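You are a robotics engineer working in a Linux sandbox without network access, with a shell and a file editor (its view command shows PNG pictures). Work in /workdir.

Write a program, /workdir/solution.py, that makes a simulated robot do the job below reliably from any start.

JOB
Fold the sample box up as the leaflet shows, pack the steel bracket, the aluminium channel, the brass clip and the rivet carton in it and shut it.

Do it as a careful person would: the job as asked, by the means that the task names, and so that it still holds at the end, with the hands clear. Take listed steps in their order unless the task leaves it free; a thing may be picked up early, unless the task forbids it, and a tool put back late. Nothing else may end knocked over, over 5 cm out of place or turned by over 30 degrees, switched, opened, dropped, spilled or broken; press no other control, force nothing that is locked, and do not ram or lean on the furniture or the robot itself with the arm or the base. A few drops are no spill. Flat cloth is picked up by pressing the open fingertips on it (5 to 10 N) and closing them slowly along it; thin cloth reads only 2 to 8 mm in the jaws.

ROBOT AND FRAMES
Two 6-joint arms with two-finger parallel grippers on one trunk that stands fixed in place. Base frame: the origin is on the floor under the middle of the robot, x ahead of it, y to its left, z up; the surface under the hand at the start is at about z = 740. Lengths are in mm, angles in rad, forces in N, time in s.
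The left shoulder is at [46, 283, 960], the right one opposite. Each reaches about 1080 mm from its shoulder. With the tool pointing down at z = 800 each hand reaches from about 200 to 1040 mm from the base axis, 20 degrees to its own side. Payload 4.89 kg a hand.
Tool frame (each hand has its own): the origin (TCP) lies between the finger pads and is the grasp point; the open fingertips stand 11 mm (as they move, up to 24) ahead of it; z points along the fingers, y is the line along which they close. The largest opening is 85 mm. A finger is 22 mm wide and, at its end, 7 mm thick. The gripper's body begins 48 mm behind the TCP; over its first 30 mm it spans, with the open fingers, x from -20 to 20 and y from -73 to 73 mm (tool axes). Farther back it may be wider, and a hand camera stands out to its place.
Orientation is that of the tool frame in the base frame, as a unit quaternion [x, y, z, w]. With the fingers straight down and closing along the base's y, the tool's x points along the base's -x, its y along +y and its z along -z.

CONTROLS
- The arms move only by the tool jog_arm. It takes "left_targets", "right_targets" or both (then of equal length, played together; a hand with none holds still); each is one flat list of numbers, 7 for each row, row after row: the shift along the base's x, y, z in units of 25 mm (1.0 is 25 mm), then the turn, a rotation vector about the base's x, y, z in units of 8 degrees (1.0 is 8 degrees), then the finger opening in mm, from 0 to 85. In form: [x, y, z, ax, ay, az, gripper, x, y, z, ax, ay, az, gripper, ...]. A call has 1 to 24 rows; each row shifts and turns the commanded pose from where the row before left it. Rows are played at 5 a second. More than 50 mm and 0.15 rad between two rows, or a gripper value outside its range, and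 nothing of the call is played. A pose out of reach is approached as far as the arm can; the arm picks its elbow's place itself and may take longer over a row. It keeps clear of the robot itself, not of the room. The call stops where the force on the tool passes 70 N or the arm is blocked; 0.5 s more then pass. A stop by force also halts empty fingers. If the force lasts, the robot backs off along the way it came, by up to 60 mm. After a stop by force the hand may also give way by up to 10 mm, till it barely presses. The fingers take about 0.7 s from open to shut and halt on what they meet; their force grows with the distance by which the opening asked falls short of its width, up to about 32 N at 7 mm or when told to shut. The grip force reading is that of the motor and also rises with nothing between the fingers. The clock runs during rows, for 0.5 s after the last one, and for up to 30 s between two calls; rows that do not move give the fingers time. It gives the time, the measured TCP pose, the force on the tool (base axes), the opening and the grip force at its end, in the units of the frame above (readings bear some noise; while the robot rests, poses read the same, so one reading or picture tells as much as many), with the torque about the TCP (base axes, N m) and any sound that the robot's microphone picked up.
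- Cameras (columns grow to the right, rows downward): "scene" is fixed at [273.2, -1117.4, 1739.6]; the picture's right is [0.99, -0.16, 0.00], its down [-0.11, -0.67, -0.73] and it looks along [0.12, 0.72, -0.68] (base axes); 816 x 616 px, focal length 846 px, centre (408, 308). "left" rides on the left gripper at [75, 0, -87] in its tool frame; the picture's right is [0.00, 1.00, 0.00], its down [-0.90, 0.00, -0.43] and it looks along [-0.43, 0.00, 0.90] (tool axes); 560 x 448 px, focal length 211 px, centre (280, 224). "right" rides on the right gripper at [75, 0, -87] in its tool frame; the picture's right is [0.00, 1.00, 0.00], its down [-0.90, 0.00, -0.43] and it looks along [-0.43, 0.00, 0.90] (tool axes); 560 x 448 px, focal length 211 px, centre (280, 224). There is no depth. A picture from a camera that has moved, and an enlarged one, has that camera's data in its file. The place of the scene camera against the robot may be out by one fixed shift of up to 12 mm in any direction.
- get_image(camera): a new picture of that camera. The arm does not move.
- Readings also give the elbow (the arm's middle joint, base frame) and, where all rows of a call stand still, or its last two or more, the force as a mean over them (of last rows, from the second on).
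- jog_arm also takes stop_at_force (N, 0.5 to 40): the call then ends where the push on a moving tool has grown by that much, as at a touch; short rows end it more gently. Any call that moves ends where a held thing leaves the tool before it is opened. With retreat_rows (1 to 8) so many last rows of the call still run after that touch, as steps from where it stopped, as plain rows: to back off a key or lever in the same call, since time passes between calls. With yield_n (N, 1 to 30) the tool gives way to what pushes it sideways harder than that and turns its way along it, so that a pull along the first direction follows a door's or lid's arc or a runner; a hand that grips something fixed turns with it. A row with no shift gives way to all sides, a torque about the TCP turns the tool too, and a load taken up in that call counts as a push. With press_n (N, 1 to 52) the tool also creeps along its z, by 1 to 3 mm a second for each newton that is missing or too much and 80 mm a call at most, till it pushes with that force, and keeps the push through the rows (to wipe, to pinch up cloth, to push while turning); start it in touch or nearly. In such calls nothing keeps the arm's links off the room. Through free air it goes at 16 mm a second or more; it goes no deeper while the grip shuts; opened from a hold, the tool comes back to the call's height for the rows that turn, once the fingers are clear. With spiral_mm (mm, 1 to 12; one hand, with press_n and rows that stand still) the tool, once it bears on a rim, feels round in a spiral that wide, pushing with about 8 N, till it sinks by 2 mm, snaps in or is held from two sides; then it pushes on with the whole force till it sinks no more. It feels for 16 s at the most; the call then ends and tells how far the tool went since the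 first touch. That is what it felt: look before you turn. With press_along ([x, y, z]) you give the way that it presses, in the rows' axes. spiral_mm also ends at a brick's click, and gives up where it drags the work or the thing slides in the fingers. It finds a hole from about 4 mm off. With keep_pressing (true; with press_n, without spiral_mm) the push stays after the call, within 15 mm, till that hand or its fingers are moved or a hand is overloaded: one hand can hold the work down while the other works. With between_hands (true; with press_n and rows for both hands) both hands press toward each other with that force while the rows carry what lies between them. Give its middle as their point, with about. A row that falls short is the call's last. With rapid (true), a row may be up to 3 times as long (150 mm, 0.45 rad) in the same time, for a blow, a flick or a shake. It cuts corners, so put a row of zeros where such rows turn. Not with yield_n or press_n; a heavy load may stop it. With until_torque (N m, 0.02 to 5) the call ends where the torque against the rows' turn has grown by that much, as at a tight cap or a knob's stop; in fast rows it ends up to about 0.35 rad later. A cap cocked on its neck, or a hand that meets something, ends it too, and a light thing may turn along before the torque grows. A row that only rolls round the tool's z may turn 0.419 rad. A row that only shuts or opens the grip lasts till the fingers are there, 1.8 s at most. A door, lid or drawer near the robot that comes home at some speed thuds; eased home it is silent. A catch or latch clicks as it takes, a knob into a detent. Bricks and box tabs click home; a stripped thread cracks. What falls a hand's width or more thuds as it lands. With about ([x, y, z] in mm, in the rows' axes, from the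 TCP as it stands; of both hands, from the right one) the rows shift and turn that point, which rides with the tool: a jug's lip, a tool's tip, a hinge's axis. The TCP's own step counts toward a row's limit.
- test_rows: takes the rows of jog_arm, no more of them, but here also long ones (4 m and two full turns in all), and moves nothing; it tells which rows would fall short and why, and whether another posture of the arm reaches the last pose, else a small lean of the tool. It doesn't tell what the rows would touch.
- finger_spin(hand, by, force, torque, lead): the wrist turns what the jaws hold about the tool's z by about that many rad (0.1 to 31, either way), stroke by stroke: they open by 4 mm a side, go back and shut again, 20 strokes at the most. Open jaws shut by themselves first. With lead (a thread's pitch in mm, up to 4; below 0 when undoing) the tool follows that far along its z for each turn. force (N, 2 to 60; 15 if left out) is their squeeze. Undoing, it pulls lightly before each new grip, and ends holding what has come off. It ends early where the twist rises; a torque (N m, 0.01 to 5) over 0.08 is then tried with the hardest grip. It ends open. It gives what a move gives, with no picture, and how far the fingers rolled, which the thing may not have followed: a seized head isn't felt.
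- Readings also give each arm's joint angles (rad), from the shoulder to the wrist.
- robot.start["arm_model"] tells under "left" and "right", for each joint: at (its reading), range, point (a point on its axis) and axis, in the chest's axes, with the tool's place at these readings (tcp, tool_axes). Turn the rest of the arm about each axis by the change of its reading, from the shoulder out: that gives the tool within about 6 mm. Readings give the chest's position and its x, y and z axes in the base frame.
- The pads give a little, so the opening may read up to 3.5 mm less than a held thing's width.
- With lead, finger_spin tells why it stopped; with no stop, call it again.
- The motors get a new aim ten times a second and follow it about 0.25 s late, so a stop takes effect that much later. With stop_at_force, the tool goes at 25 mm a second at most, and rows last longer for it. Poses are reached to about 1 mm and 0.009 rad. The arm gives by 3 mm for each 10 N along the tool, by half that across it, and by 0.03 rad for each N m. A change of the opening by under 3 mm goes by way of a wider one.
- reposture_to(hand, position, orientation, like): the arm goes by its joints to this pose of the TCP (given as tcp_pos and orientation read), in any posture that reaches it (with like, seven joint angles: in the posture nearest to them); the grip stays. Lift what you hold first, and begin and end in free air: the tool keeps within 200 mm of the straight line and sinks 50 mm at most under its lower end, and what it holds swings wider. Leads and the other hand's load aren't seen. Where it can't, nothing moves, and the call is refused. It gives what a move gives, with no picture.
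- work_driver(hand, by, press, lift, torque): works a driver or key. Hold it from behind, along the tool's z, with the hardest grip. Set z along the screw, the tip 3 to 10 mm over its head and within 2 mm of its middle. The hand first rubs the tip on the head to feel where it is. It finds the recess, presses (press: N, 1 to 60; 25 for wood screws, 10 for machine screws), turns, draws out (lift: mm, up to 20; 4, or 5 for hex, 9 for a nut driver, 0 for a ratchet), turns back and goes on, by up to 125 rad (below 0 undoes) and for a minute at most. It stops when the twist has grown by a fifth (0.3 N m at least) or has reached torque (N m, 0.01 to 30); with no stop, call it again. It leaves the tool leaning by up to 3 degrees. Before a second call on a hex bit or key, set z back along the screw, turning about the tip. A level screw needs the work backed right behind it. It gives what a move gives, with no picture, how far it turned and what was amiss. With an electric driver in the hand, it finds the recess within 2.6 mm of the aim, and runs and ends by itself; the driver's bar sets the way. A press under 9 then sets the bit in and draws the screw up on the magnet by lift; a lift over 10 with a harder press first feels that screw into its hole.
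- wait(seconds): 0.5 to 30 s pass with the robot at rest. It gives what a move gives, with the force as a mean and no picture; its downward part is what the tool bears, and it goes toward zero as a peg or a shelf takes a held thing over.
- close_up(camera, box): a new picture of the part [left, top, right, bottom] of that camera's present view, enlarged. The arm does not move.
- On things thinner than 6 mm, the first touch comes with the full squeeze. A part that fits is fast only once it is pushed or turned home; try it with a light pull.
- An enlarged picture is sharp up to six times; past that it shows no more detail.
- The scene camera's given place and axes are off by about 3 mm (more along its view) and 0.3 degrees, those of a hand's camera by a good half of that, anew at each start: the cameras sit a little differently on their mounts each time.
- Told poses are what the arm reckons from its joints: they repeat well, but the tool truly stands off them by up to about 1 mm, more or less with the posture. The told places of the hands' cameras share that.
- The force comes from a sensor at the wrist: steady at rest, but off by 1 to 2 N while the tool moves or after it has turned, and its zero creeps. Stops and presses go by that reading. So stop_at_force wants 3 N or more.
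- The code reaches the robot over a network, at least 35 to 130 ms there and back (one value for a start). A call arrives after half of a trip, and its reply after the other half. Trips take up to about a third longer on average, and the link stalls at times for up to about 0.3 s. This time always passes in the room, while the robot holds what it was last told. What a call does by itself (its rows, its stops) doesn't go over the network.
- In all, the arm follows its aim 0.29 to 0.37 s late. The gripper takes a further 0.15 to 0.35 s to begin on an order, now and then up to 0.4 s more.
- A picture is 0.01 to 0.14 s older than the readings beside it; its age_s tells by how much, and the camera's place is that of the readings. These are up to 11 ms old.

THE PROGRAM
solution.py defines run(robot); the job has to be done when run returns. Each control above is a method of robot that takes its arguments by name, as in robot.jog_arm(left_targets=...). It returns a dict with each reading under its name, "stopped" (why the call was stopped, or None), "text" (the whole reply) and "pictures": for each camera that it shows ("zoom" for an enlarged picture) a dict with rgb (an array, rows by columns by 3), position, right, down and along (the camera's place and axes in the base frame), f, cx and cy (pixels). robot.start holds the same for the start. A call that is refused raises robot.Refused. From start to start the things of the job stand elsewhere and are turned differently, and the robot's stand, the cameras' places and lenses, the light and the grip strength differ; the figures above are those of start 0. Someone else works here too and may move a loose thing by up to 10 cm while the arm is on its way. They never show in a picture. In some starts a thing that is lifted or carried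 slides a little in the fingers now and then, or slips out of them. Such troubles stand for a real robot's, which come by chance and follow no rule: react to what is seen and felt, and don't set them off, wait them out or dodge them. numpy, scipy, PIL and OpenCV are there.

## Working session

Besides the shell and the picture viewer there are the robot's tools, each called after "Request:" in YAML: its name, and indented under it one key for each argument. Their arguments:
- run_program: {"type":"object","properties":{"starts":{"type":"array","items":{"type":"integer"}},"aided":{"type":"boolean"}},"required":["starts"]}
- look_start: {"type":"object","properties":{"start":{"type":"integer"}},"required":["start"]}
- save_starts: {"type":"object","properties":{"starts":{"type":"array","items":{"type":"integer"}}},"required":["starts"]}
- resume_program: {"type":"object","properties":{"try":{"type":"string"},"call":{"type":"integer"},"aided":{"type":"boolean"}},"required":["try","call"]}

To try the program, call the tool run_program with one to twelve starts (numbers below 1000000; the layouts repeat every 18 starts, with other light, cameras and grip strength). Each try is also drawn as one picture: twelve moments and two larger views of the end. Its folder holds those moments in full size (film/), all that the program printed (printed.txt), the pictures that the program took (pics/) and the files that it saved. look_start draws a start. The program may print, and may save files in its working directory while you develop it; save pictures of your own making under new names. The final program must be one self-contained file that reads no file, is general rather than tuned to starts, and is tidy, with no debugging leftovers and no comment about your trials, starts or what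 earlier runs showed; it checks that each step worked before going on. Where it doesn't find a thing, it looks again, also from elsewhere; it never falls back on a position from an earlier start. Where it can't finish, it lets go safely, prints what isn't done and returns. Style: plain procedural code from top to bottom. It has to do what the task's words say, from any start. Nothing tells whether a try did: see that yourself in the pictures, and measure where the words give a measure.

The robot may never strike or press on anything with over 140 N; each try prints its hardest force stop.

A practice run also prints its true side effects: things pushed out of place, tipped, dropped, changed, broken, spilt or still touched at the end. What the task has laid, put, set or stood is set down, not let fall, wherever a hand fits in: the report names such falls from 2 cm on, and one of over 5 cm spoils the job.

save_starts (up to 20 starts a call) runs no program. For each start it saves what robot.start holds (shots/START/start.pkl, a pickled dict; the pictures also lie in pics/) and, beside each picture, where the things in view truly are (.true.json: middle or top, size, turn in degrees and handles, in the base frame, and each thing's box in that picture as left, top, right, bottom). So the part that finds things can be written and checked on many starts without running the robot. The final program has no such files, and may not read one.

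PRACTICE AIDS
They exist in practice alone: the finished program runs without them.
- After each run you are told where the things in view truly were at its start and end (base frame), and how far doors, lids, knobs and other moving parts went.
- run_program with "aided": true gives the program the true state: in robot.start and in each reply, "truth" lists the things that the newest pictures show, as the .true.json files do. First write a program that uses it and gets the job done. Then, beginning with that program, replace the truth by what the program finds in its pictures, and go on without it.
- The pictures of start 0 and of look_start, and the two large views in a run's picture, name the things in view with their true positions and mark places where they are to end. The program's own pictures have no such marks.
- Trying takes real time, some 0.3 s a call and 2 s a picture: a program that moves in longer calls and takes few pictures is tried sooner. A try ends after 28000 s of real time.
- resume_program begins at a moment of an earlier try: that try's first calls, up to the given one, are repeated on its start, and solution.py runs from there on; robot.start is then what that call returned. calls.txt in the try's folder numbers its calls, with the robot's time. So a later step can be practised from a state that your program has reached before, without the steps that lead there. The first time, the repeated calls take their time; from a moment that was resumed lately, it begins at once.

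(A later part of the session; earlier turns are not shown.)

Request:
run_program:
  starts: [109,110,113,116,119,120,121,125,126,135]

```text
start 109: the program ran to its end; ended at 305 s after 173 calls; force stops 1, the hardest at 70 N; side effects: none; picture: runs/057_start109/film.png
truly, at the start (base frame, mm): sample box middle [351.0, -284.0, 741.0], turned 174.0 degrees; steel bracket middle [305.0, -54.0, 749.0], turned -7.0 degrees; sample box inside top [351.0, -286.0, 743.0], turned 174.0 degrees; aluminium channel middle [389.0, 143.0, 749.0], turned 31.0 degrees; brass clip middle [547.0, 145.0, 749.0], turned -164.0 degrees; rivet carton middle [320.0, 29.0, 749.0], turned -79.0 degrees; box leaflet middle [668.0, -340.0, 873.0], turned -82.0 degrees; sample box left side middle [456.0, -295.0, 741.0], turned to 0.0 degrees (shut 90.0, open 0.0); sample box left back ear middle [444.0, -405.0, 741.0], turned to 0.0 degrees (shut 90.0, open 0.0); sample box left front ear middle [468.0, -184.0, 741.0], turned to -0.0 degrees (shut 90.0, open 0.0); sample box left lid wing middle [423.0, -513.0, 741.0], turned to 0.0 degrees (shut 90.0, open 0.0); sample box back wall middle [339.0, -394.0, 741.0], turned to -0.0 degrees (shut 90.0, open 0.0); sample box front wall middle [363.0, -174.0, 741.0], turned to -0.0 degrees (shut 90.0, open 0.0); sample box wall top middle [366.0, -147.0, 741.0], turned to -0.0 degrees (shut 90.0, open 0.0); sample box inner wall middle [368.0, -120.0, 741.0], turned to 0.0 degrees (shut 90.0, open 0.0); sample box lid middle [328.0, -499.0, 741.0], turned to 0.0 degrees (shut 90.0, open 0.0)
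truly, at the end (base frame, mm): sample box middle [382.0, -290.0, 741.0], turned 174.0 degrees; steel bracket middle [307.0, -47.0, 749.0], turned 8.0 degrees; sample box inside top [382.0, -292.0, 743.0], turned 174.0 degrees; aluminium channel middle [389.0, 143.0, 749.0], turned 31.0 degrees; brass clip middle [547.0, 145.0, 749.0], turned -164.0 degrees; rivet carton middle [320.0, 29.0, 749.0], turned -79.0 degrees; sample box left front ear middle [443.0, -214.0, 766.0], turned to 92.8 degrees (shut 90.0, open 0.0); sample box front wall middle [394.0, -180.0, 742.0], turned to 0.1 degrees (shut 90.0, open 0.0); sample box wall top middle [397.0, -153.0, 742.0], turned to -0.0 degrees (shut 90.0, open 0.0); sample box lid middle [358.0, -505.0, 741.0], turned to 0.0 degrees (shut 90.0, open 0.0); sample box left lid wing middle [453.0, -518.0, 742.0], turned to 0.4 degrees (shut 90.0, open 0.0); sample box inner wall middle [400.0, -126.0, 742.0], turned to -0.0 degrees (shut 90.0, open 0.0); sample box lid flap middle [348.0, -603.0, 751.0], turned to 30.3 degrees (shut 90.0, open 0.0); sample box left side middle [463.0, -299.0, 766.0], turned to 89.3 degrees (shut 90.0, open 0.0); sample box right front ear middle [294.0, -175.0, 767.0], turned to -42.2 degrees (shut 90.0, open 0.0); sample box left back ear middle [468.0, -405.0, 765.0], turned to -37.3 degrees (shut 90.0, open 0.0)
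truly, parts that move: sample box left side turns from 90 (shut) to 0 (open) degrees: 0 at the start, 0 to 157.6 on the way, 89.3 at the end; sample box left back ear turns from 90 (shut) to 0 (open) degrees: 0 at the start, -68.4 to 0 on the way, -37.3 at the end; sample box left front ear turns from 90 (shut) to 0 (open) degrees: -0 at the start, -68.4 to 164.9 on the way, 92.8 at the end; sample box left lid wing turns from 90 (shut) to 0 (open) degrees: 0 at the start, 0 to 0.4 on the way, 0.4 at the end; sample box back wall turns from 90 (shut) to 0 (open) degrees: -0 at the start, -0.1 to 0.4 on the way, -0 at the end; sample box front wall turns from 90 (shut) to 0 (open) degrees: -0 at the start, -0 to 0.1 on the way, 0.1 at the end; sample box wall top turns from 90 (shut) to 0 (open) degrees: -0 at the start, -0 to -0 on the way, -0 at the end; sample box inner wall turns from 90 (shut) to 0 (open) degrees: 0 at the start, 0 to 0 on the way, -0 at the end
Setback while trying to fold up the near side: stopped in row 4 (right hand): the force on the tool passed its limit at 70 N (the readings are from after the stop); the commanded pose is now the measured one
Setback while trying to fold in the near front ear: a hand fell short by 28 mm
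Setback while trying to fold in the near front ear: a hand fell short by 28 mm
Setback while trying to fold in the near front ear: a hand fell short by 21 mm
Setback while trying to fold in the near front ear: a hand fell short by 20 mm
Setback while trying to fold in the near front ear: a hand fell short by 39 mm
Stopped: could not fold in the near front ear. Not done: fold in the near front ear, fold and lock the front wall, fold in the far back ear, fold in the near back ear, fold up the back wall, fold in the far wing, fold in the near wing, fold in the flap, pack the steel bracket, pack the aluminium channel, pack the brass clip, pack the rivet carton, check the contents, shut the box

start 110: the program ran to its end; ended at 739 s after 386 calls; force stops 0; side effects: none; picture: runs/057_start110/film.png
truly, at the start (base frame, mm): sample box middle [388.0, -233.0, 741.0], turned -163.0 degrees; steel bracket middle [427.0, 33.0, 749.0], turned 150.0 degrees; sample box inside top [389.0, -235.0, 743.0], turned -163.0 degrees; aluminium channel middle [402.0, 171.0, 749.0], turned -152.0 degrees; brass clip middle [503.0, 170.0, 749.0], turned 44.0 degrees; rivet carton middle [296.0, 48.0, 749.0], turned -14.0 degrees; box leaflet middle [700.0, -222.0, 873.0], turned -74.0 degrees; sample box left back ear middle [521.0, -308.0, 741.0], turned to 0.0 degrees (shut 90.0, open 0.0); sample box left lid wing middle [543.0, -416.0, 741.0], turned to 0.0 degrees (shut 90.0, open 0.0); sample box left side middle [489.0, -203.0, 741.0], turned to 0.0 degrees (shut 90.0, open 0.0); sample box back wall middle [420.0, -339.0, 741.0], turned to -0.0 degrees (shut 90.0, open 0.0); sample box lid middle [451.0, -440.0, 741.0], turned to 0.0 degrees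 (shut 90.0, open 0.0); sample box left front ear middle [457.0, -95.0, 741.0], turned to -0.0 degrees (shut 90.0, open 0.0); sample box lid flap middle [480.0, -537.0, 741.0], turned to 0.0 degrees (shut 90.0, open 0.0); sample box right back ear middle [319.0, -369.0, 741.0], turned to 0.0 degrees (shut 90.0, open 0.0); sample box front wall middle [356.0, -127.0, 741.0], turned to -0.0 degrees (shut 90.0, open 0.0)
truly, at the end (base frame, mm): sample box inside top [461.0, -251.0, 743.0], turned -174.0 degrees; sample box wall top middle [452.0, -166.0, 789.0], turned to 92.1 degrees (shut 90.0, open 0.0); sample box lid flap middle [453.0, -174.0, 770.0], turned to 87.0 degrees (shut 90.0, open 0.0); sample box front wall middle [452.0, -163.0, 766.0], turned to 89.4 degrees (shut 90.0, open 0.0); sample box inner wall middle [453.0, -170.0, 766.0], turned to 87.1 degrees (shut 90.0, open 0.0); sample box lid middle [462.0, -256.0, 790.0], turned to 92.5 degrees (shut 90.0, open 0.0); sample box left lid wing middle [537.0, -245.0, 771.0], turned to 94.5 degrees (shut 90.0, open 0.0); sample box left side middle [542.0, -240.0, 766.0], turned to 90.2 degrees (shut 90.0, open 0.0); sample box back wall middle [470.0, -336.0, 766.0], turned to 87.4 degrees (shut 90.0, open 0.0); sample box right lid wing middle [386.0, -261.0, 771.0], turned to 94.5 degrees (shut 90.0, open 0.0); box leaflet middle [700.0, -222.0, 873.0], turned -74.0 degrees; sample box right side middle [380.0, -257.0, 766.0], turned to 90.5 degrees (shut 90.0, open 0.0)
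truly, parts that move: sample box left back ear turns from 90 (shut) to 0 (open) degrees: 0 at the start, -68.6 to 170.3 on the way, 89.4 at the end; sample box left lid wing turns from 90 (shut) to 0 (open) degrees: 0 at the start, 0 to 169.4 on the way, 94.5 at the end; sample box left side turns from 90 (shut) to 0 (open) degrees: 0 at the start, 0 to 157.7 on the way, 90.2 at the end; sample box back wall turns from 90 (shut) to 0 (open) degrees: -0 at the start, -0.2 to 90.7 on the way, 87.4 at the end; sample box lid turns from 90 (shut) to 0 (open) degrees: 0 at the start, -0.3 to 92.5 on the way, 92.5 at the end; sample box left front ear turns from 90 (shut) to 0 (open) degrees: -0 at the start, -68.6 to 168 on the way, 89.6 at the end; sample box lid flap turns from 90 (shut) to 0 (open) degrees: 0 at the start, 0 to 112.9 on the way, 87 at the end; sample box right back ear turns from 90 (shut) to 0 (open) degrees: 0 at the start, -71.3 to 171.9 on the way, 89.4 at the end
Setback while trying to fold in the near front ear: a hand fell short by 52 mm
The box is folded, packed and shut.

start 113: the program ran to its end; ended at 662 s after 336 calls; force stops 0; side effects: none; picture: runs/057_start113/film.png
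truly, at the start (base frame, mm): sample box middle [511.0, -214.0, 741.0], turned 174.0 degrees; steel bracket middle [479.0, 193.0, 749.0], turned 113.0 degrees; sample box inside top [511.0, -216.0, 743.0], turned 174.0 degrees; aluminium channel middle [618.0, 146.0, 749.0], turned -40.0 degrees; brass clip middle [485.0, 53.0, 749.0], turned 32.0 degrees; rivet carton middle [619.0, 14.0, 749.0], turned -84.0 degrees; sample box back wall middle [500.0, -324.0, 741.0], turned to -0.0 degrees (shut 90.0, open 0.0); sample box left side middle [616.0, -225.0, 741.0], turned to 0.0 degrees (shut 90.0, open 0.0); sample box left back ear middle [605.0, -334.0, 741.0], turned to 0.0 degrees (shut 90.0, open 0.0); sample box right side middle [406.0, -204.0, 741.0], turned to 0.0 degrees (shut 90.0, open 0.0); sample box right back ear middle [395.0, -313.0, 741.0], turned to 0.0 degrees (shut 90.0, open 0.0); sample box lid middle [489.0, -429.0, 741.0], turned to 0.0 degrees (shut 90.0, open 0.0); sample box front wall middle [522.0, -104.0, 741.0], turned to -0.0 degrees (shut 90.0, open 0.0); box leaflet middle [811.0, -304.0, 873.0], turned -104.0 degrees; sample box left lid wing middle [584.0, -442.0, 741.0], turned to 0.0 degrees (shut 90.0, open 0.0); sample box left front ear middle [627.0, -113.0, 741.0], turned to -0.0 degrees (shut 90.0, open 0.0)
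truly, at the end (base frame, mm): sample box middle [507.0, -187.0, 741.0], turned 180.0 degrees; sample box inside top [507.0, -189.0, 743.0], turned 180.0 degrees; sample box wall top middle [507.0, -103.0, 789.0], turned to 92.9 degrees (shut 90.0, open 0.0); sample box lid flap middle [507.0, -112.0, 769.0], turned to 86.9 degrees (shut 90.0, open 0.0); sample box front wall middle [507.0, -100.0, 766.0], turned to 89.4 degrees (shut 90.0, open 0.0); sample box inner wall middle [507.0, -107.0, 765.0], turned to 86.2 degrees (shut 90.0, open 0.0); sample box lid middle [507.0, -194.0, 789.0], turned to 92.7 degrees (shut 90.0, open 0.0); sample box left side middle [588.0, -187.0, 766.0], turned to 91.4 degrees (shut 90.0, open 0.0); sample box back wall middle [507.0, -275.0, 766.0], turned to 87.4 degrees (shut 90.0, open 0.0); sample box right lid wing middle [432.0, -191.0, 771.0], turned to 95.6 degrees (shut 90.0, open 0.0); sample box right side middle [426.0, -187.0, 766.0], turned to 91.6 degrees (shut 90.0, open 0.0); box leaflet middle [811.0, -304.0, 873.0], turned -104.0 degrees
truly, parts that move: sample box back wall turns from 90 (shut) to 0 (open) degrees: -0 at the start, -0.2 to 90.7 on the way, 87.4 at the end; sample box left side turns from 90 (shut) to 0 (open) degrees: 0 at the start, 0 to 157.5 on the way, 91.4 at the end; sample box left back ear turns from 90 (shut) to 0 (open) degrees: 0 at the start, -68 to 171.9 on the way, 90.8 at the end; sample box right side turns from 90 (shut) to 0 (open) degrees: 0 at the start, -0.1 to 158.7 on the way, 91.6 at the end; sample box right back ear turns from 90 (shut) to 0 (open) degrees: 0 at the start, -71.8 to 172 on the way, 91 at the end; sample box lid turns from 90 (shut) to 0 (open) degrees: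 0 at the start, -0.3 to 92.7 on the way, 92.7 at the end; sample box front wall turns from 90 (shut) to 0 (open) degrees: -0 at the start, -0 to 90.5 on the way, 89.4 at the end; sample box left lid wing turns from 90 (shut) to 0 (open) degrees: 0 at the start, 0 to 169.2 on the way, 94.8 at the end
The box is folded, packed and shut.

start 116: the program ran to its end; ended at 613 s after 321 calls; force stops 0; side effects: none; picture: runs/057_start116/film.png
truly, at the start (base frame, mm): sample box middle [442.0, -80.0, 741.0], turned 179.0 degrees; steel bracket middle [354.0, 162.0, 749.0], turned -57.0 degrees; sample box inside top [442.0, -82.0, 743.0], turned 179.0 degrees; aluminium channel middle [527.0, 266.0, 749.0], turned -173.0 degrees; brass clip middle [541.0, 198.0, 749.0], turned -150.0 degrees; rivet carton middle [327.0, 260.0, 749.0], turned -30.0 degrees; sample box left back ear middle [545.0, -193.0, 741.0], turned to 0.0 degrees (shut 90.0, open 0.0); sample box left side middle [548.0, -83.0, 741.0], turned to 0.0 degrees (shut 90.0, open 0.0); sample box back wall middle [439.0, -191.0, 741.0], turned to -0.0 degrees (shut 90.0, open 0.0); box leaflet middle [745.0, -234.0, 873.0], turned -105.0 degrees; sample box left lid wing middle [532.0, -302.0, 741.0], turned to 0.0 degrees (shut 90.0, open 0.0); sample box lid middle [437.0, -297.0, 741.0], turned to 0.0 degrees (shut 90.0, open 0.0); sample box left front ear middle [550.0, 30.0, 741.0], turned to -0.0 degrees (shut 90.0, open 0.0); sample box front wall middle [445.0, 30.0, 741.0], turned to -0.0 degrees (shut 90.0, open 0.0); sample box right back ear middle [334.0, -188.0, 741.0], turned to 0.0 degrees (shut 90.0, open 0.0); sample box right side middle [336.0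, -78.0, 741.0], turned to 0.0 degrees (shut 90.0, open 0.0)
truly, at the end (base frame, mm): sample box inside top [450.0, -39.0, 743.0], turned 177.0 degrees; sample box wall top middle [454.0, 46.0, 789.0], turned to 92.0 degrees (shut 90.0, open 0.0); sample box lid flap middle [453.0, 38.0, 770.0], turned to 87.2 degrees (shut 90.0, open 0.0); sample box front wall middle [454.0, 50.0, 766.0], turned to 89.4 degrees (shut 90.0, open 0.0); sample box inner wall middle [454.0, 43.0, 766.0], turned to 87.1 degrees (shut 90.0, open 0.0); sample box lid middle [449.0, -44.0, 790.0], turned to 92.4 degrees (shut 90.0, open 0.0); sample box left side middle [531.0, -41.0, 766.0], turned to 91.1 degrees (shut 90.0, open 0.0); sample box back wall middle [446.0, -125.0, 766.0], turned to 87.4 degrees (shut 90.0, open 0.0); sample box right lid wing middle [374.0, -37.0, 771.0], turned to 94.9 degrees (shut 90.0, open 0.0); sample box right side middle [369.0, -33.0, 766.0], turned to 91.6 degrees (shut 90.0, open 0.0); box leaflet middle [745.0, -234.0, 873.0], turned -105.0 degrees
truly, parts that move: sample box left back ear turns from 90 (shut) to 0 (open) degrees: 0 at the start, -68 to 170.3 on the way, 90.9 at the end; sample box left side turns from 90 (shut) to 0 (open) degrees: 0 at the start, 0 to 157.6 on the way, 91.1 at the end; sample box back wall turns from 90 (shut) to 0 (open) degrees: -0 at the start, -0.2 to 90.7 on the way, 87.4 at the end; sample box left lid wing turns from 90 (shut) to 0 (open) degrees: 0 at the start, 0 to 168.3 on the way, 94 at the end; sample box lid turns from 90 (shut) to 0 (open) degrees: 0 at the start, -0.3 to 92.4 on the way, 92.4 at the end; sample box left front ear turns from 90 (shut) to 0 (open) degrees: -0 at the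 start, -68 to 171.1 on the way, 89.6 at the end; sample box front wall turns from 90 (shut) to 0 (open) degrees: -0 at the start, -0 to 90.7 on the way, 89.4 at the end; sample box right back ear turns from 90 (shut) to 0 (open) degrees: 0 at the start, -70.2 to 171.5 on the way, 91.2 at the end
The box is folded, packed and shut.

start 119: the program ran to its end; ended at 655 s after 332 calls; force stops 0; side effects: none; picture: runs/057_start119/film.png
truly, at the start (base frame, mm): sample box middle [360.0, -126.0, 741.0], turned 179.0 degrees; steel bracket middle [235.0, 87.0, 749.0], turned 15.0 degrees; sample box inside top [360.0, -127.0, 743.0], turned 179.0 degrees; aluminium channel middle [300.0, 259.0, 749.0], turned 23.0 degrees; brass clip middle [338.0, 188.0, 749.0], turned -140.0 degrees; rivet carton middle [420.0, 226.0, 749.0], turned 143.0 degrees; box leaflet middle [717.0, -172.0, 873.0], turned -103.0 degrees; sample box left side middle [466.0, -128.0, 741.0], turned to 0.0 degrees (shut 90.0, open 0.0); sample box left front ear middle [468.0, -16.0, 741.0], turned to -0.0 degrees (shut 90.0, open 0.0); sample box left back ear middle [463.0, -239.0, 741.0], turned to 0.0 degrees (shut 90.0, open 0.0); sample box front wall middle [363.0, -15.0, 741.0], turned to -0.0 degrees (shut 90.0, open 0.0); sample box wall top middle [364.0, 12.0, 741.0], turned to -0.0 degrees (shut 90.0, open 0.0); sample box inner wall middle [364.0, 39.0, 741.0], turned to 0.0 degrees (shut 90.0, open 0.0); sample box back wall middle [357.0, -236.0, 741.0], turned to -0.0 degrees (shut 90.0, open 0.0); sample box left lid wing middle [450.0, -348.0, 741.0], turned to 0.0 degrees (shut 90.0, open 0.0); sample box right side middle [254.0, -123.0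, 741.0], turned to 0.0 degrees (shut 90.0, open 0.0)
truly, at the end (base frame, mm): sample box inside top [441.0, -71.0, 743.0], turned -174.0 degrees; sample box wall top middle [432.0, 14.0, 789.0], turned to 91.8 degrees (shut 90.0, open 0.0); sample box lid flap middle [433.0, 6.0, 770.0], turned to 87.1 degrees (shut 90.0, open 0.0); sample box front wall middle [432.0, 17.0, 766.0], turned to 89.4 degrees (shut 90.0, open 0.0); sample box inner wall middle [433.0, 10.0, 766.0], turned to 87.3 degrees (shut 90.0, open 0.0); sample box lid middle [442.0, -76.0, 790.0], turned to 92.4 degrees (shut 90.0, open 0.0); sample box left lid wing middle [516.0, -65.0, 771.0], turned to 94.3 degrees (shut 90.0, open 0.0); sample box left side middle [522.0, -61.0, 766.0], turned to 90.6 degrees (shut 90.0, open 0.0); sample box back wall middle [450.0, -156.0, 766.0], turned to 87.4 degrees (shut 90.0, open 0.0); sample box right lid wing middle [366.0, -81.0, 771.0], turned to 93.8 degrees (shut 90.0, open 0.0); sample box right side middle [360.0, -77.0, 766.0], turned to 90.4 degrees (shut 90.0, open 0.0); box leaflet middle [717.0, -172.0, 873.0], turned -103.0 degrees
truly, parts that move: sample box left side turns from 90 (shut) to 0 (open) degrees: 0 at the start, 0 to 157.9 on the way, 90.6 at the end; sample box left front ear turns from 90 (shut) to 0 (open) degrees: -0 at the start, -69.1 to 166.6 on the way, 89.6 at the end; sample box left back ear turns from 90 (shut) to 0 (open) degrees: 0 at the start, -69 to 170.4 on the way, 90.8 at the end; sample box front wall turns from 90 (shut) to 0 (open) degrees: -0 at the start, -0 to 90.6 on the way, 89.4 at the end; sample box wall top turns from 90 (shut) to 0 (open) degrees: -0 at the start, -0 to 97.8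 on the way, 91.8 at the end; sample box inner wall turns from 90 (shut) to 0 (open) degrees: 0 at the start, 0 to 111.3 on the way, 87.3 at the end; sample box back wall turns from 90 (shut) to 0 (open) degrees: -0 at the start, -0.2 to 90.7 on the way, 87.4 at the end; sample box left lid wing turns from 90 (shut) to 0 (open) degrees: 0 at the start, 0 to 168.8 on the way, 94.3 at the end
The box is folded, packed and shut.

start 120: the program ran to its end; ended at 686 s after 348 calls; force stops 0; side effects: none; picture: runs/057_start120/film.png
truly, at the start (base frame, mm): sample box middle [496.0, -86.0, 741.0], turned 153.0 degrees; steel bracket middle [710.0, 73.0, 749.0], turned 49.0 degrees; sample box inside top [495.0, -87.0, 743.0], turned 153.0 degrees; aluminium channel middle [491.0, 165.0, 749.0], turned -107.0 degrees; brass clip middle [621.0, 127.0, 749.0], turned 37.0 degrees; rivet carton middle [395.0, 229.0, 749.0], turned -101.0 degrees; box leaflet middle [785.0, -222.0, 873.0], turned -94.0 degrees; sample box left back ear middle [541.0, -232.0, 741.0], turned to 0.0 degrees (shut 90.0, open 0.0); sample box left side middle [590.0, -133.0, 741.0], turned to 0.0 degrees (shut 90.0, open 0.0); sample box back wall middle [446.0, -185.0, 741.0], turned to -0.0 degrees (shut 90.0, open 0.0); sample box left lid wing middle [483.0, -325.0, 741.0], turned to 0.0 degrees (shut 90.0, open 0.0); sample box left front ear middle [641.0, -32.0, 741.0], turned to -0.0 degrees (shut 90.0, open 0.0); sample box lid middle [399.0, -279.0, 741.0], turned to 0.0 degrees (shut 90.0, open 0.0); sample box front wall middle [545.0, 13.0, 741.0], turned to -0.0 degrees (shut 90.0, open 0.0); sample box wall top middle [558.0, 38.0, 741.0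], turned to -0.0 degrees (shut 90.0, open 0.0); sample box right back ear middle [352.0, -137.0, 741.0], turned to 0.0 degrees (shut 90.0, open 0.0)
truly, at the end (base frame, mm): sample box inside top [507.0, -131.0, 743.0], turned 173.0 degrees; sample box wall top middle [517.0, -46.0, 789.0], turned to 93.4 degrees (shut 90.0, open 0.0); sample box lid flap middle [516.0, -54.0, 770.0], turned to 87.0 degrees (shut 90.0, open 0.0); sample box front wall middle [517.0, -43.0, 766.0], turned to 89.4 degrees (shut 90.0, open 0.0); sample box inner wall middle [517.0, -50.0, 765.0], turned to 85.7 degrees (shut 90.0, open 0.0); sample box lid middle [507.0, -136.0, 790.0], turned to 92.5 degrees (shut 90.0, open 0.0); sample box left lid wing middle [582.0, -142.0, 771.0], turned to 94.6 degrees (shut 90.0, open 0.0); sample box left side middle [588.0, -138.0, 766.0], turned to 91.2 degrees (shut 90.0, open 0.0); sample box back wall middle [497.0, -216.0, 766.0], turned to 87.4 degrees (shut 90.0, open 0.0); sample box right lid wing middle [432.0, -124.0, 771.0], turned to 94.3 degrees (shut 90.0, open 0.0); sample box right side middle [427.0, -120.0, 766.0], turned to 91.5 degrees (shut 90.0, open 0.0); box leaflet middle [785.0, -222.0, 873.0], turned -94.0 degrees
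truly, parts that move: sample box left back ear turns from 90 (shut) to 0 (open) degrees: 0 at the start, -67.4 to 169.4 on the way, 89.5 at the end; sample box left side turns from 90 (shut) to 0 (open) degrees: 0 at the start, 0 to 157.4 on the way, 91.2 at the end; sample box back wall turns from 90 (shut) to 0 (open) degrees: -0 at the start, -0.3 to 90.7 on the way, 87.4 at the end; sample box left lid wing turns from 90 (shut) to 0 (open) degrees: 0 at the start, 0 to 169 on the way, 94.6 at the end; sample box left front ear turns from 90 (shut) to 0 (open) degrees: -0 at the start, -67.4 to 167.7 on the way, 89.6 at the end; sample box lid turns from 90 (shut) to 0 (open) degrees: 0 at the start, -0.3 to 92.5 on the way, 92.5 at the end; sample box front wall turns from 90 (shut) to 0 (open) degrees: -0 at the start, -0 to 90.5 on the way, 89.4 at the end; sample box wall top turns from 90 (shut) to 0 (open) degrees: -0 at the start, -0 to 98 on the way, 93.4 at the end
The box is folded, packed and shut.

start 121: the program ran to its end; ended at 667 s after 343 calls; force stops 0; side effects: none; picture: runs/057_start121/film.png
truly, at the start (base frame, mm): sample box middle [434.0, -122.0, 741.0], turned -178.0 degrees; steel bracket middle [321.0, 127.0, 749.0], turned 119.0 degrees; sample box inside top [434.0, -123.0, 743.0], turned -178.0 degrees; aluminium channel middle [243.0, -61.0, 749.0], turned -163.0 degrees; brass clip middle [246.0, 258.0, 749.0], turned -22.0 degrees; rivet carton middle [448.0, 151.0, 749.0], turned -168.0 degrees; box leaflet middle [745.0, -90.0, 873.0], turned -93.0 degrees; sample box left back ear middle [542.0, -229.0, 741.0], turned to 0.0 degrees (shut 90.0, open 0.0); sample box left side middle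 [539.0, -119.0, 741.0], turned to 0.0 degrees (shut 90.0, open 0.0); sample box left lid wing middle [536.0, -338.0, 741.0], turned to 0.0 degrees (shut 90.0, open 0.0); sample box back wall middle [437.0, -232.0, 741.0], turned to -0.0 degrees (shut 90.0, open 0.0); sample box lid middle [440.0, -338.0, 741.0], turned to 0.0 degrees (shut 90.0, open 0.0); sample box left front ear middle [536.0, -6.0, 741.0], turned to -0.0 degrees (shut 90.0, open 0.0); sample box lid flap middle [443.0, -439.0, 741.0], turned to 0.0 degrees (shut 90.0, open 0.0); sample box front wall middle [431.0, -11.0, 741.0], turned to -0.0 degrees (shut 90.0, open 0.0); sample box right back ear middle [332.0, -235.0, 741.0], turned to 0.0 degrees (shut 90.0, open 0.0)
truly, at the end (base frame, mm): sample box inside top [460.0, -131.0, 743.0], turned -174.0 degrees; sample box wall top middle [452.0, -46.0, 789.0], turned to 93.6 degrees (shut 90.0, open 0.0); sample box lid flap middle [452.0, -54.0, 770.0], turned to 87.1 degrees (shut 90.0, open 0.0); sample box front wall middle [451.0, -43.0, 766.0], turned to 89.4 degrees (shut 90.0, open 0.0); sample box inner wall middle [452.0, -50.0, 765.0], turned to 85.6 degrees (shut 90.0, open 0.0); sample box lid middle [461.0, -136.0, 790.0], turned to 92.5 degrees (shut 90.0, open 0.0); sample box left side middle [541.0, -121.0, 766.0], turned to 90.6 degrees (shut 90.0, open 0.0); sample box back wall middle [469.0, -216.0, 766.0], turned to 87.4 degrees (shut 90.0, open 0.0); sample box right lid wing middle [386.0, -141.0, 771.0], turned to 94.9 degrees (shut 90.0, open 0.0); sample box right side middle [379.0, -137.0, 766.0], turned to 90.7 degrees (shut 90.0, open 0.0); box leaflet middle [745.0, -90.0, 873.0], turned -93.0 degrees
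truly, parts that move: sample box left back ear turns from 90 (shut) to 0 (open) degrees: 0 at the start, -68.2 to 170.3 on the way, 89.4 at the end; sample box left side turns from 90 (shut) to 0 (open) degrees: 0 at the start, 0 to 157.6 on the way, 90.6 at the end; sample box left lid wing turns from 90 (shut) to 0 (open) degrees: 0 at the start, 0 to 167.7 on the way, 93.9 at the end; sample box back wall turns from 90 (shut) to 0 (open) degrees: -0 at the start, -0.2 to 90.7 on the way, 87.4 at the end; sample box lid turns from 90 (shut) to 0 (open) degrees: 0 at the start, -0.2 to 92.5 on the way, 92.5 at the end; sample box left front ear turns from 90 (shut) to 0 (open) degrees: -0 at the start, -68.2 to 168.3 on the way, 89.6 at the end; sample box lid flap turns from 90 (shut) to 0 (open) degrees: 0 at the start, 0 to 111.7 on the way, 87.1 at the end; sample box front wall turns from 90 (shut) to 0 (open) degrees: -0 at the start, -0 to 90.6 on the way, 89.4 at the end
Setback while trying to pack the brass clip: the brass clip is not in the fingers
The box is folded, packed and shut.

start 125: the program ran to its end; ended at 752 s after 382 calls; force stops 0; side effects: none; picture: runs/057_start125/film.png
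truly, at the start (base frame, mm): sample box middle [482.0, -190.0, 741.0], turned -179.0 degrees; steel bracket middle [505.0, 73.0, 749.0], turned -89.0 degrees; sample box inside top [482.0, -192.0, 743.0], turned -179.0 degrees; aluminium channel middle [327.0, 33.0, 749.0], turned 9.0 degrees; brass clip middle [500.0, 164.0, 749.0], turned -98.0 degrees; rivet carton middle [412.0, 135.0, 749.0], turned 113.0 degrees; sample box left back ear middle [589.0, -299.0, 741.0], turned to 0.0 degrees (shut 90.0, open 0.0); sample box left lid wing middle [580.0, -408.0, 741.0], turned to 0.0 degrees (shut 90.0, open 0.0); sample box back wall middle [483.0, -301.0, 741.0], turned to -0.0 degrees (shut 90.0, open 0.0); sample box left side middle [588.0, -189.0, 741.0], turned to 0.0 degrees (shut 90.0, open 0.0); sample box lid middle [485.0, -407.0, 741.0], turned to 0.0 degrees (shut 90.0, open 0.0); sample box right back ear middle [378.0, -302.0, 741.0], turned to 0.0 degrees (shut 90.0, open 0.0); sample box left front ear middle [586.0, -76.0, 741.0], turned to -0.0 degrees (shut 90.0, open 0.0); sample box lid flap middle [486.0, -508.0, 741.0], turned to 0.0 degrees (shut 90.0, open 0.0); sample box right lid wing middle [389.0, -411.0, 741.0], turned to 0.0 degrees (shut 90.0, open 0.0); sample box right side middle [376.0, -192.0, 741.0], turned to 0.0 degrees (shut 90.0, open 0.0)
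truly, at the end (base frame, mm): sample box middle [490.0, -191.0, 741.0], turned -179.0 degrees; steel bracket middle [527.0, -221.0, 752.0], turned -89.0 degrees; sample box inside top [490.0, -193.0, 743.0], turned -179.0 degrees; aluminium channel middle [455.0, -227.0, 752.0], turned 91.0 degrees; brass clip middle [524.0, -153.0, 752.0], turned -89.0 degrees; rivet carton middle [412.0, 135.0, 749.0], turned 113.0 degrees; sample box lid flap middle [496.0, -488.0, 813.0], turned to 56.6 degrees (shut 90.0, open 0.0); sample box left lid wing middle [570.0, -400.0, 792.0], turned to 94.7 degrees (shut 90.0, open 0.0); sample box wall top middle [488.0, -108.0, 789.0], turned to 92.4 degrees (shut 90.0, open 0.0); sample box lid middle [494.0, -403.0, 774.0], turned to 1.7 degrees (shut 90.0, open 0.0); sample box right lid wing middle [419.0, -403.0, 792.0], turned to 95.4 degrees (shut 90.0, open 0.0); sample box front wall middle [488.0, -105.0, 766.0], turned to 89.4 degrees (shut 90.0, open 0.0); sample box inner wall middle [488.0, -112.0, 766.0], turned to 86.8 degrees (shut 90.0, open 0.0); sample box right front ear middle [436.0, -109.0, 765.0], turned to 89.6 degrees (shut 90.0, open 0.0); sample box left side middle [571.0, -190.0, 766.0], turned to 91.3 degrees (shut 90.0, open 0.0); sample box left back ear middle [546.0, -271.0, 765.0], turned to 94.9 degrees (shut 90.0, open 0.0)
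truly, parts that move: sample box left back ear turns from 90 (shut) to 0 (open) degrees: 0 at the start, -68.1 to 169.4 on the way, 94.9 at the end; sample box left lid wing turns from 90 (shut) to 0 (open) degrees: 0 at the start, 0 to 168 on the way, 94.7 at the end; sample box back wall turns from 90 (shut) to 0 (open) degrees: -0 at the start, -0.3 to 14.7 on the way, 13.3 at the end; sample box left side turns from 90 (shut) to 0 (open) degrees: 0 at the start, 0 to 157.6 on the way, 91.3 at the end; sample box lid turns from 90 (shut) to 0 (open) degrees: 0 at the start, -0.3 to 17.3 on the way, 1.7 at the end; sample box right back ear turns from 90 (shut) to 0 (open) degrees: 0 at the start, -71.4 to 171.2 on the way, 94.7 at the end; sample box left front ear turns from 90 (shut) to 0 (open) degrees: -0 at the start, -68.2 to 166.9 on the way, 89.6 at the end; sample box lid flap turns from 90 (shut) to 0 (open) degrees: 0 at the start, 0 to 103.1 on the way, 56.6 at the end
Setback while trying to pack the rivet carton: the rivet carton is not to be seen
Setback while trying to pack the rivet carton: the rivet carton is not to be seen
Setback while trying to pack the rivet carton: the rivet carton is not to be seen
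Setback while trying to pack the rivet carton: the rivet carton is not to be seen
Setback while trying to pack the rivet carton: the rivet carton is not to be seen
Stopped: could not pack the rivet carton. Not done: pack the rivet carton, check the contents, shut the box

start 126: the program ran to its end; ended at 645 s after 334 calls; force stops 0; side effects: none; picture: runs/057_start126/film.png
truly, at the start (base frame, mm): sample box middle [460.0, -189.0, 741.0], turned -178.0 degrees; steel bracket middle [378.0, 75.0, 749.0], turned 72.0 degrees; sample box inside top [460.0, -191.0, 743.0], turned -178.0 degrees; aluminium channel middle [320.0, 60.0, 749.0], turned 0.0 degrees; brass clip middle [443.0, 52.0, 749.0], turned -106.0 degrees; rivet carton middle [440.0, 208.0, 749.0], turned -161.0 degrees; box leaflet middle [749.0, -268.0, 873.0], turned -72.0 degrees; sample box left back ear middle [569.0, -296.0, 741.0], turned to 0.0 degrees (shut 90.0, open 0.0); sample box left lid wing middle [564.0, -405.0, 741.0], turned to 0.0 degrees (shut 90.0, open 0.0); sample box left side middle [565.0, -185.0, 741.0], turned to 0.0 degrees (shut 90.0, open 0.0); sample box back wall middle [464.0, -300.0, 741.0], turned to -0.0 degrees (shut 90.0, open 0.0); sample box lid middle [468.0, -406.0, 741.0], turned to 0.0 degrees (shut 90.0, open 0.0); sample box lid flap middle [472.0, -506.0, 741.0], turned to 0.0 degrees (shut 90.0, open 0.0); sample box left front ear middle [561.0, -73.0, 741.0], turned to -0.0 degrees (shut 90.0, open 0.0); sample box right back ear middle [359.0, -304.0, 741.0], turned to 0.0 degrees (shut 90.0, open 0.0); sample box right lid wing middle [373.0, -412.0, 741.0], turned to 0.0 degrees (shut 90.0, open 0.0)
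truly, at the end (base frame, mm): sample box inside top [465.0, -172.0, 743.0], turned -174.0 degrees; sample box wall top middle [455.0, -87.0, 789.0], turned to 93.4 degrees (shut 90.0, open 0.0); sample box lid flap middle [456.0, -96.0, 770.0], turned to 87.0 degrees (shut 90.0, open 0.0); sample box front wall middle [455.0, -84.0, 766.0], turned to 89.4 degrees (shut 90.0, open 0.0); sample box inner wall middle [456.0, -91.0, 765.0], turned to 85.8 degrees (shut 90.0, open 0.0); sample box lid middle [465.0, -177.0, 789.0], turned to 92.6 degrees (shut 90.0, open 0.0); sample box left lid wing middle [540.0, -166.0, 771.0], turned to 95.4 degrees (shut 90.0, open 0.0); sample box left side middle [545.0, -162.0, 766.0], turned to 91.1 degrees (shut 90.0, open 0.0); sample box back wall middle [474.0, -258.0, 766.0], turned to 87.4 degrees (shut 90.0, open 0.0); sample box right lid wing middle [390.0, -183.0, 771.0], turned to 95.6 degrees (shut 90.0, open 0.0); sample box right side middle [384.0, -179.0, 766.0], turned to 91.6 degrees (shut 90.0, open 0.0); box leaflet middle [749.0, -268.0, 873.0], turned -72.0 degrees
truly, parts that move: sample box left back ear turns from 90 (shut) to 0 (open) degrees: 0 at the start, -68.5 to 170.3 on the way, 89.5 at the end; sample box left lid wing turns from 90 (shut) to 0 (open) degrees: 0 at the start, 0 to 170.5 on the way, 95.4 at the end; sample box left side turns from 90 (shut) to 0 (open) degrees: 0 at the start, 0 to 157.7 on the way, 91.1 at the end; sample box back wall turns from 90 (shut) to 0 (open) degrees: -0 at the start, -0.2 to 90.7 on the way, 87.4 at the end; sample box lid turns from 90 (shut) to 0 (open) degrees: 0 at the start, -0.3 to 92.6 on the way, 92.6 at the end; sample box lid flap turns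 from 90 (shut) to 0 (open) degrees: 0 at the start, 0 to 110.6 on the way, 87 at the end; sample box left front ear turns from 90 (shut) to 0 (open) degrees: -0 at the start, -68.5 to 165.4 on the way, 89.6 at the end; sample box right back ear turns from 90 (shut) to 0 (open) degrees: 0 at the start, -72.1 to 169.8 on the way, 89.5 at the end
The box is folded, packed and shut.

start 135: the program ran to its end; ended at 663 s after 341 calls; force stops 0; side effects: none; picture: runs/057_start135/film.png
truly, at the start (base frame, mm): sample box middle [430.0, -210.0, 741.0], turned -147.0 degrees; steel bracket middle [578.0, 30.0, 749.0], turned -106.0 degrees; sample box inside top [431.0, -211.0, 743.0], turned -147.0 degrees; aluminium channel middle [353.0, 173.0, 749.0], turned -65.0 degrees; brass clip middle [506.0, 150.0, 749.0], turned 36.0 degrees; rivet carton middle [411.0, 84.0, 749.0], turned 171.0 degrees; sample box left lid wing middle [630.0, -342.0, 741.0], turned to 0.0 degrees (shut 90.0, open 0.0); sample box lid middle [548.0, -391.0, 741.0], turned to 0.0 degrees (shut 90.0, open 0.0); sample box left back ear middle [579.0, -245.0, 741.0], turned to 0.0 degrees (shut 90.0, open 0.0); sample box lid flap middle [603.0, -476.0, 741.0], turned to 0.0 degrees (shut 90.0, open 0.0); sample box back wall middle [491.0, -303.0, 741.0], turned to -0.0 degrees (shut 90.0, open 0.0); box leaflet middle [775.0, -130.0, 873.0], turned -94.0 degrees; sample box right lid wing middle [470.0, -446.0, 741.0], turned to 0.0 degrees (shut 90.0, open 0.0); sample box left side middle [519.0, -152.0, 741.0], turned to 0.0 degrees (shut 90.0, open 0.0); sample box right back ear middle [402.0, -360.0, 741.0], turned to 0.0 degrees (shut 90.0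, open 0.0); sample box right side middle [342.0, -268.0, 741.0], turned to 0.0 degrees (shut 90.0, open 0.0)
truly, at the end (base frame, mm): sample box inside top [469.0, -191.0, 743.0], turned -173.0 degrees; sample box wall top middle [459.0, -107.0, 789.0], turned to 91.5 degrees (shut 90.0, open 0.0); sample box lid flap middle [460.0, -115.0, 770.0], turned to 87.1 degrees (shut 90.0, open 0.0); sample box front wall middle [458.0, -103.0, 766.0], turned to 89.4 degrees (shut 90.0, open 0.0); sample box inner wall middle [459.0, -110.0, 766.0], turned to 87.7 degrees (shut 90.0, open 0.0); sample box lid middle [469.0, -197.0, 790.0], turned to 92.4 degrees (shut 90.0, open 0.0); sample box left side middle [549.0, -180.0, 766.0], turned to 90.5 degrees (shut 90.0, open 0.0); sample box right lid wing middle [394.0, -202.0, 771.0], turned to 93.9 degrees (shut 90.0, open 0.0); sample box back wall middle [479.0, -277.0, 766.0], turned to 87.4 degrees (shut 90.0, open 0.0); sample box right side middle [388.0, -199.0, 766.0], turned to 91.5 degrees (shut 90.0, open 0.0); box leaflet middle [775.0, -130.0, 873.0], turned -94.0 degrees
truly, parts that move: sample box left lid wing turns from 90 (shut) to 0 (open) degrees: 0 at the start, 0 to 167.9 on the way, 93.9 at the end; sample box lid turns from 90 (shut) to 0 (open) degrees: 0 at the start, -0.2 to 92.4 on the way, 92.4 at the end; sample box left back ear turns from 90 (shut) to 0 (open) degrees: 0 at the start, -68.1 to 169.8 on the way, 89.8 at the end; sample box lid flap turns from 90 (shut) to 0 (open) degrees: 0 at the start, 0 to 107.8 on the way, 87.1 at the end; sample box back wall turns from 90 (shut) to 0 (open) degrees: -0 at the start, -0.2 to 90.7 on the way, 87.4 at the end; sample box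 right lid wing turns from 90 (shut) to 0 (open) degrees: 0 at the start, 0 to 167.8 on the way, 93.9 at the end; sample box left side turns from 90 (shut) to 0 (open) degrees: 0 at the start, 0 to 157.6 on the way, 90.5 at the end; sample box right back ear turns from 90 (shut) to 0 (open) degrees: 0 at the start, -72.1 to 172 on the way, 90.3 at the end
Setback while trying to pack the brass clip: the brass clip is not in the fingers
The box is folded, packed and shut.
```

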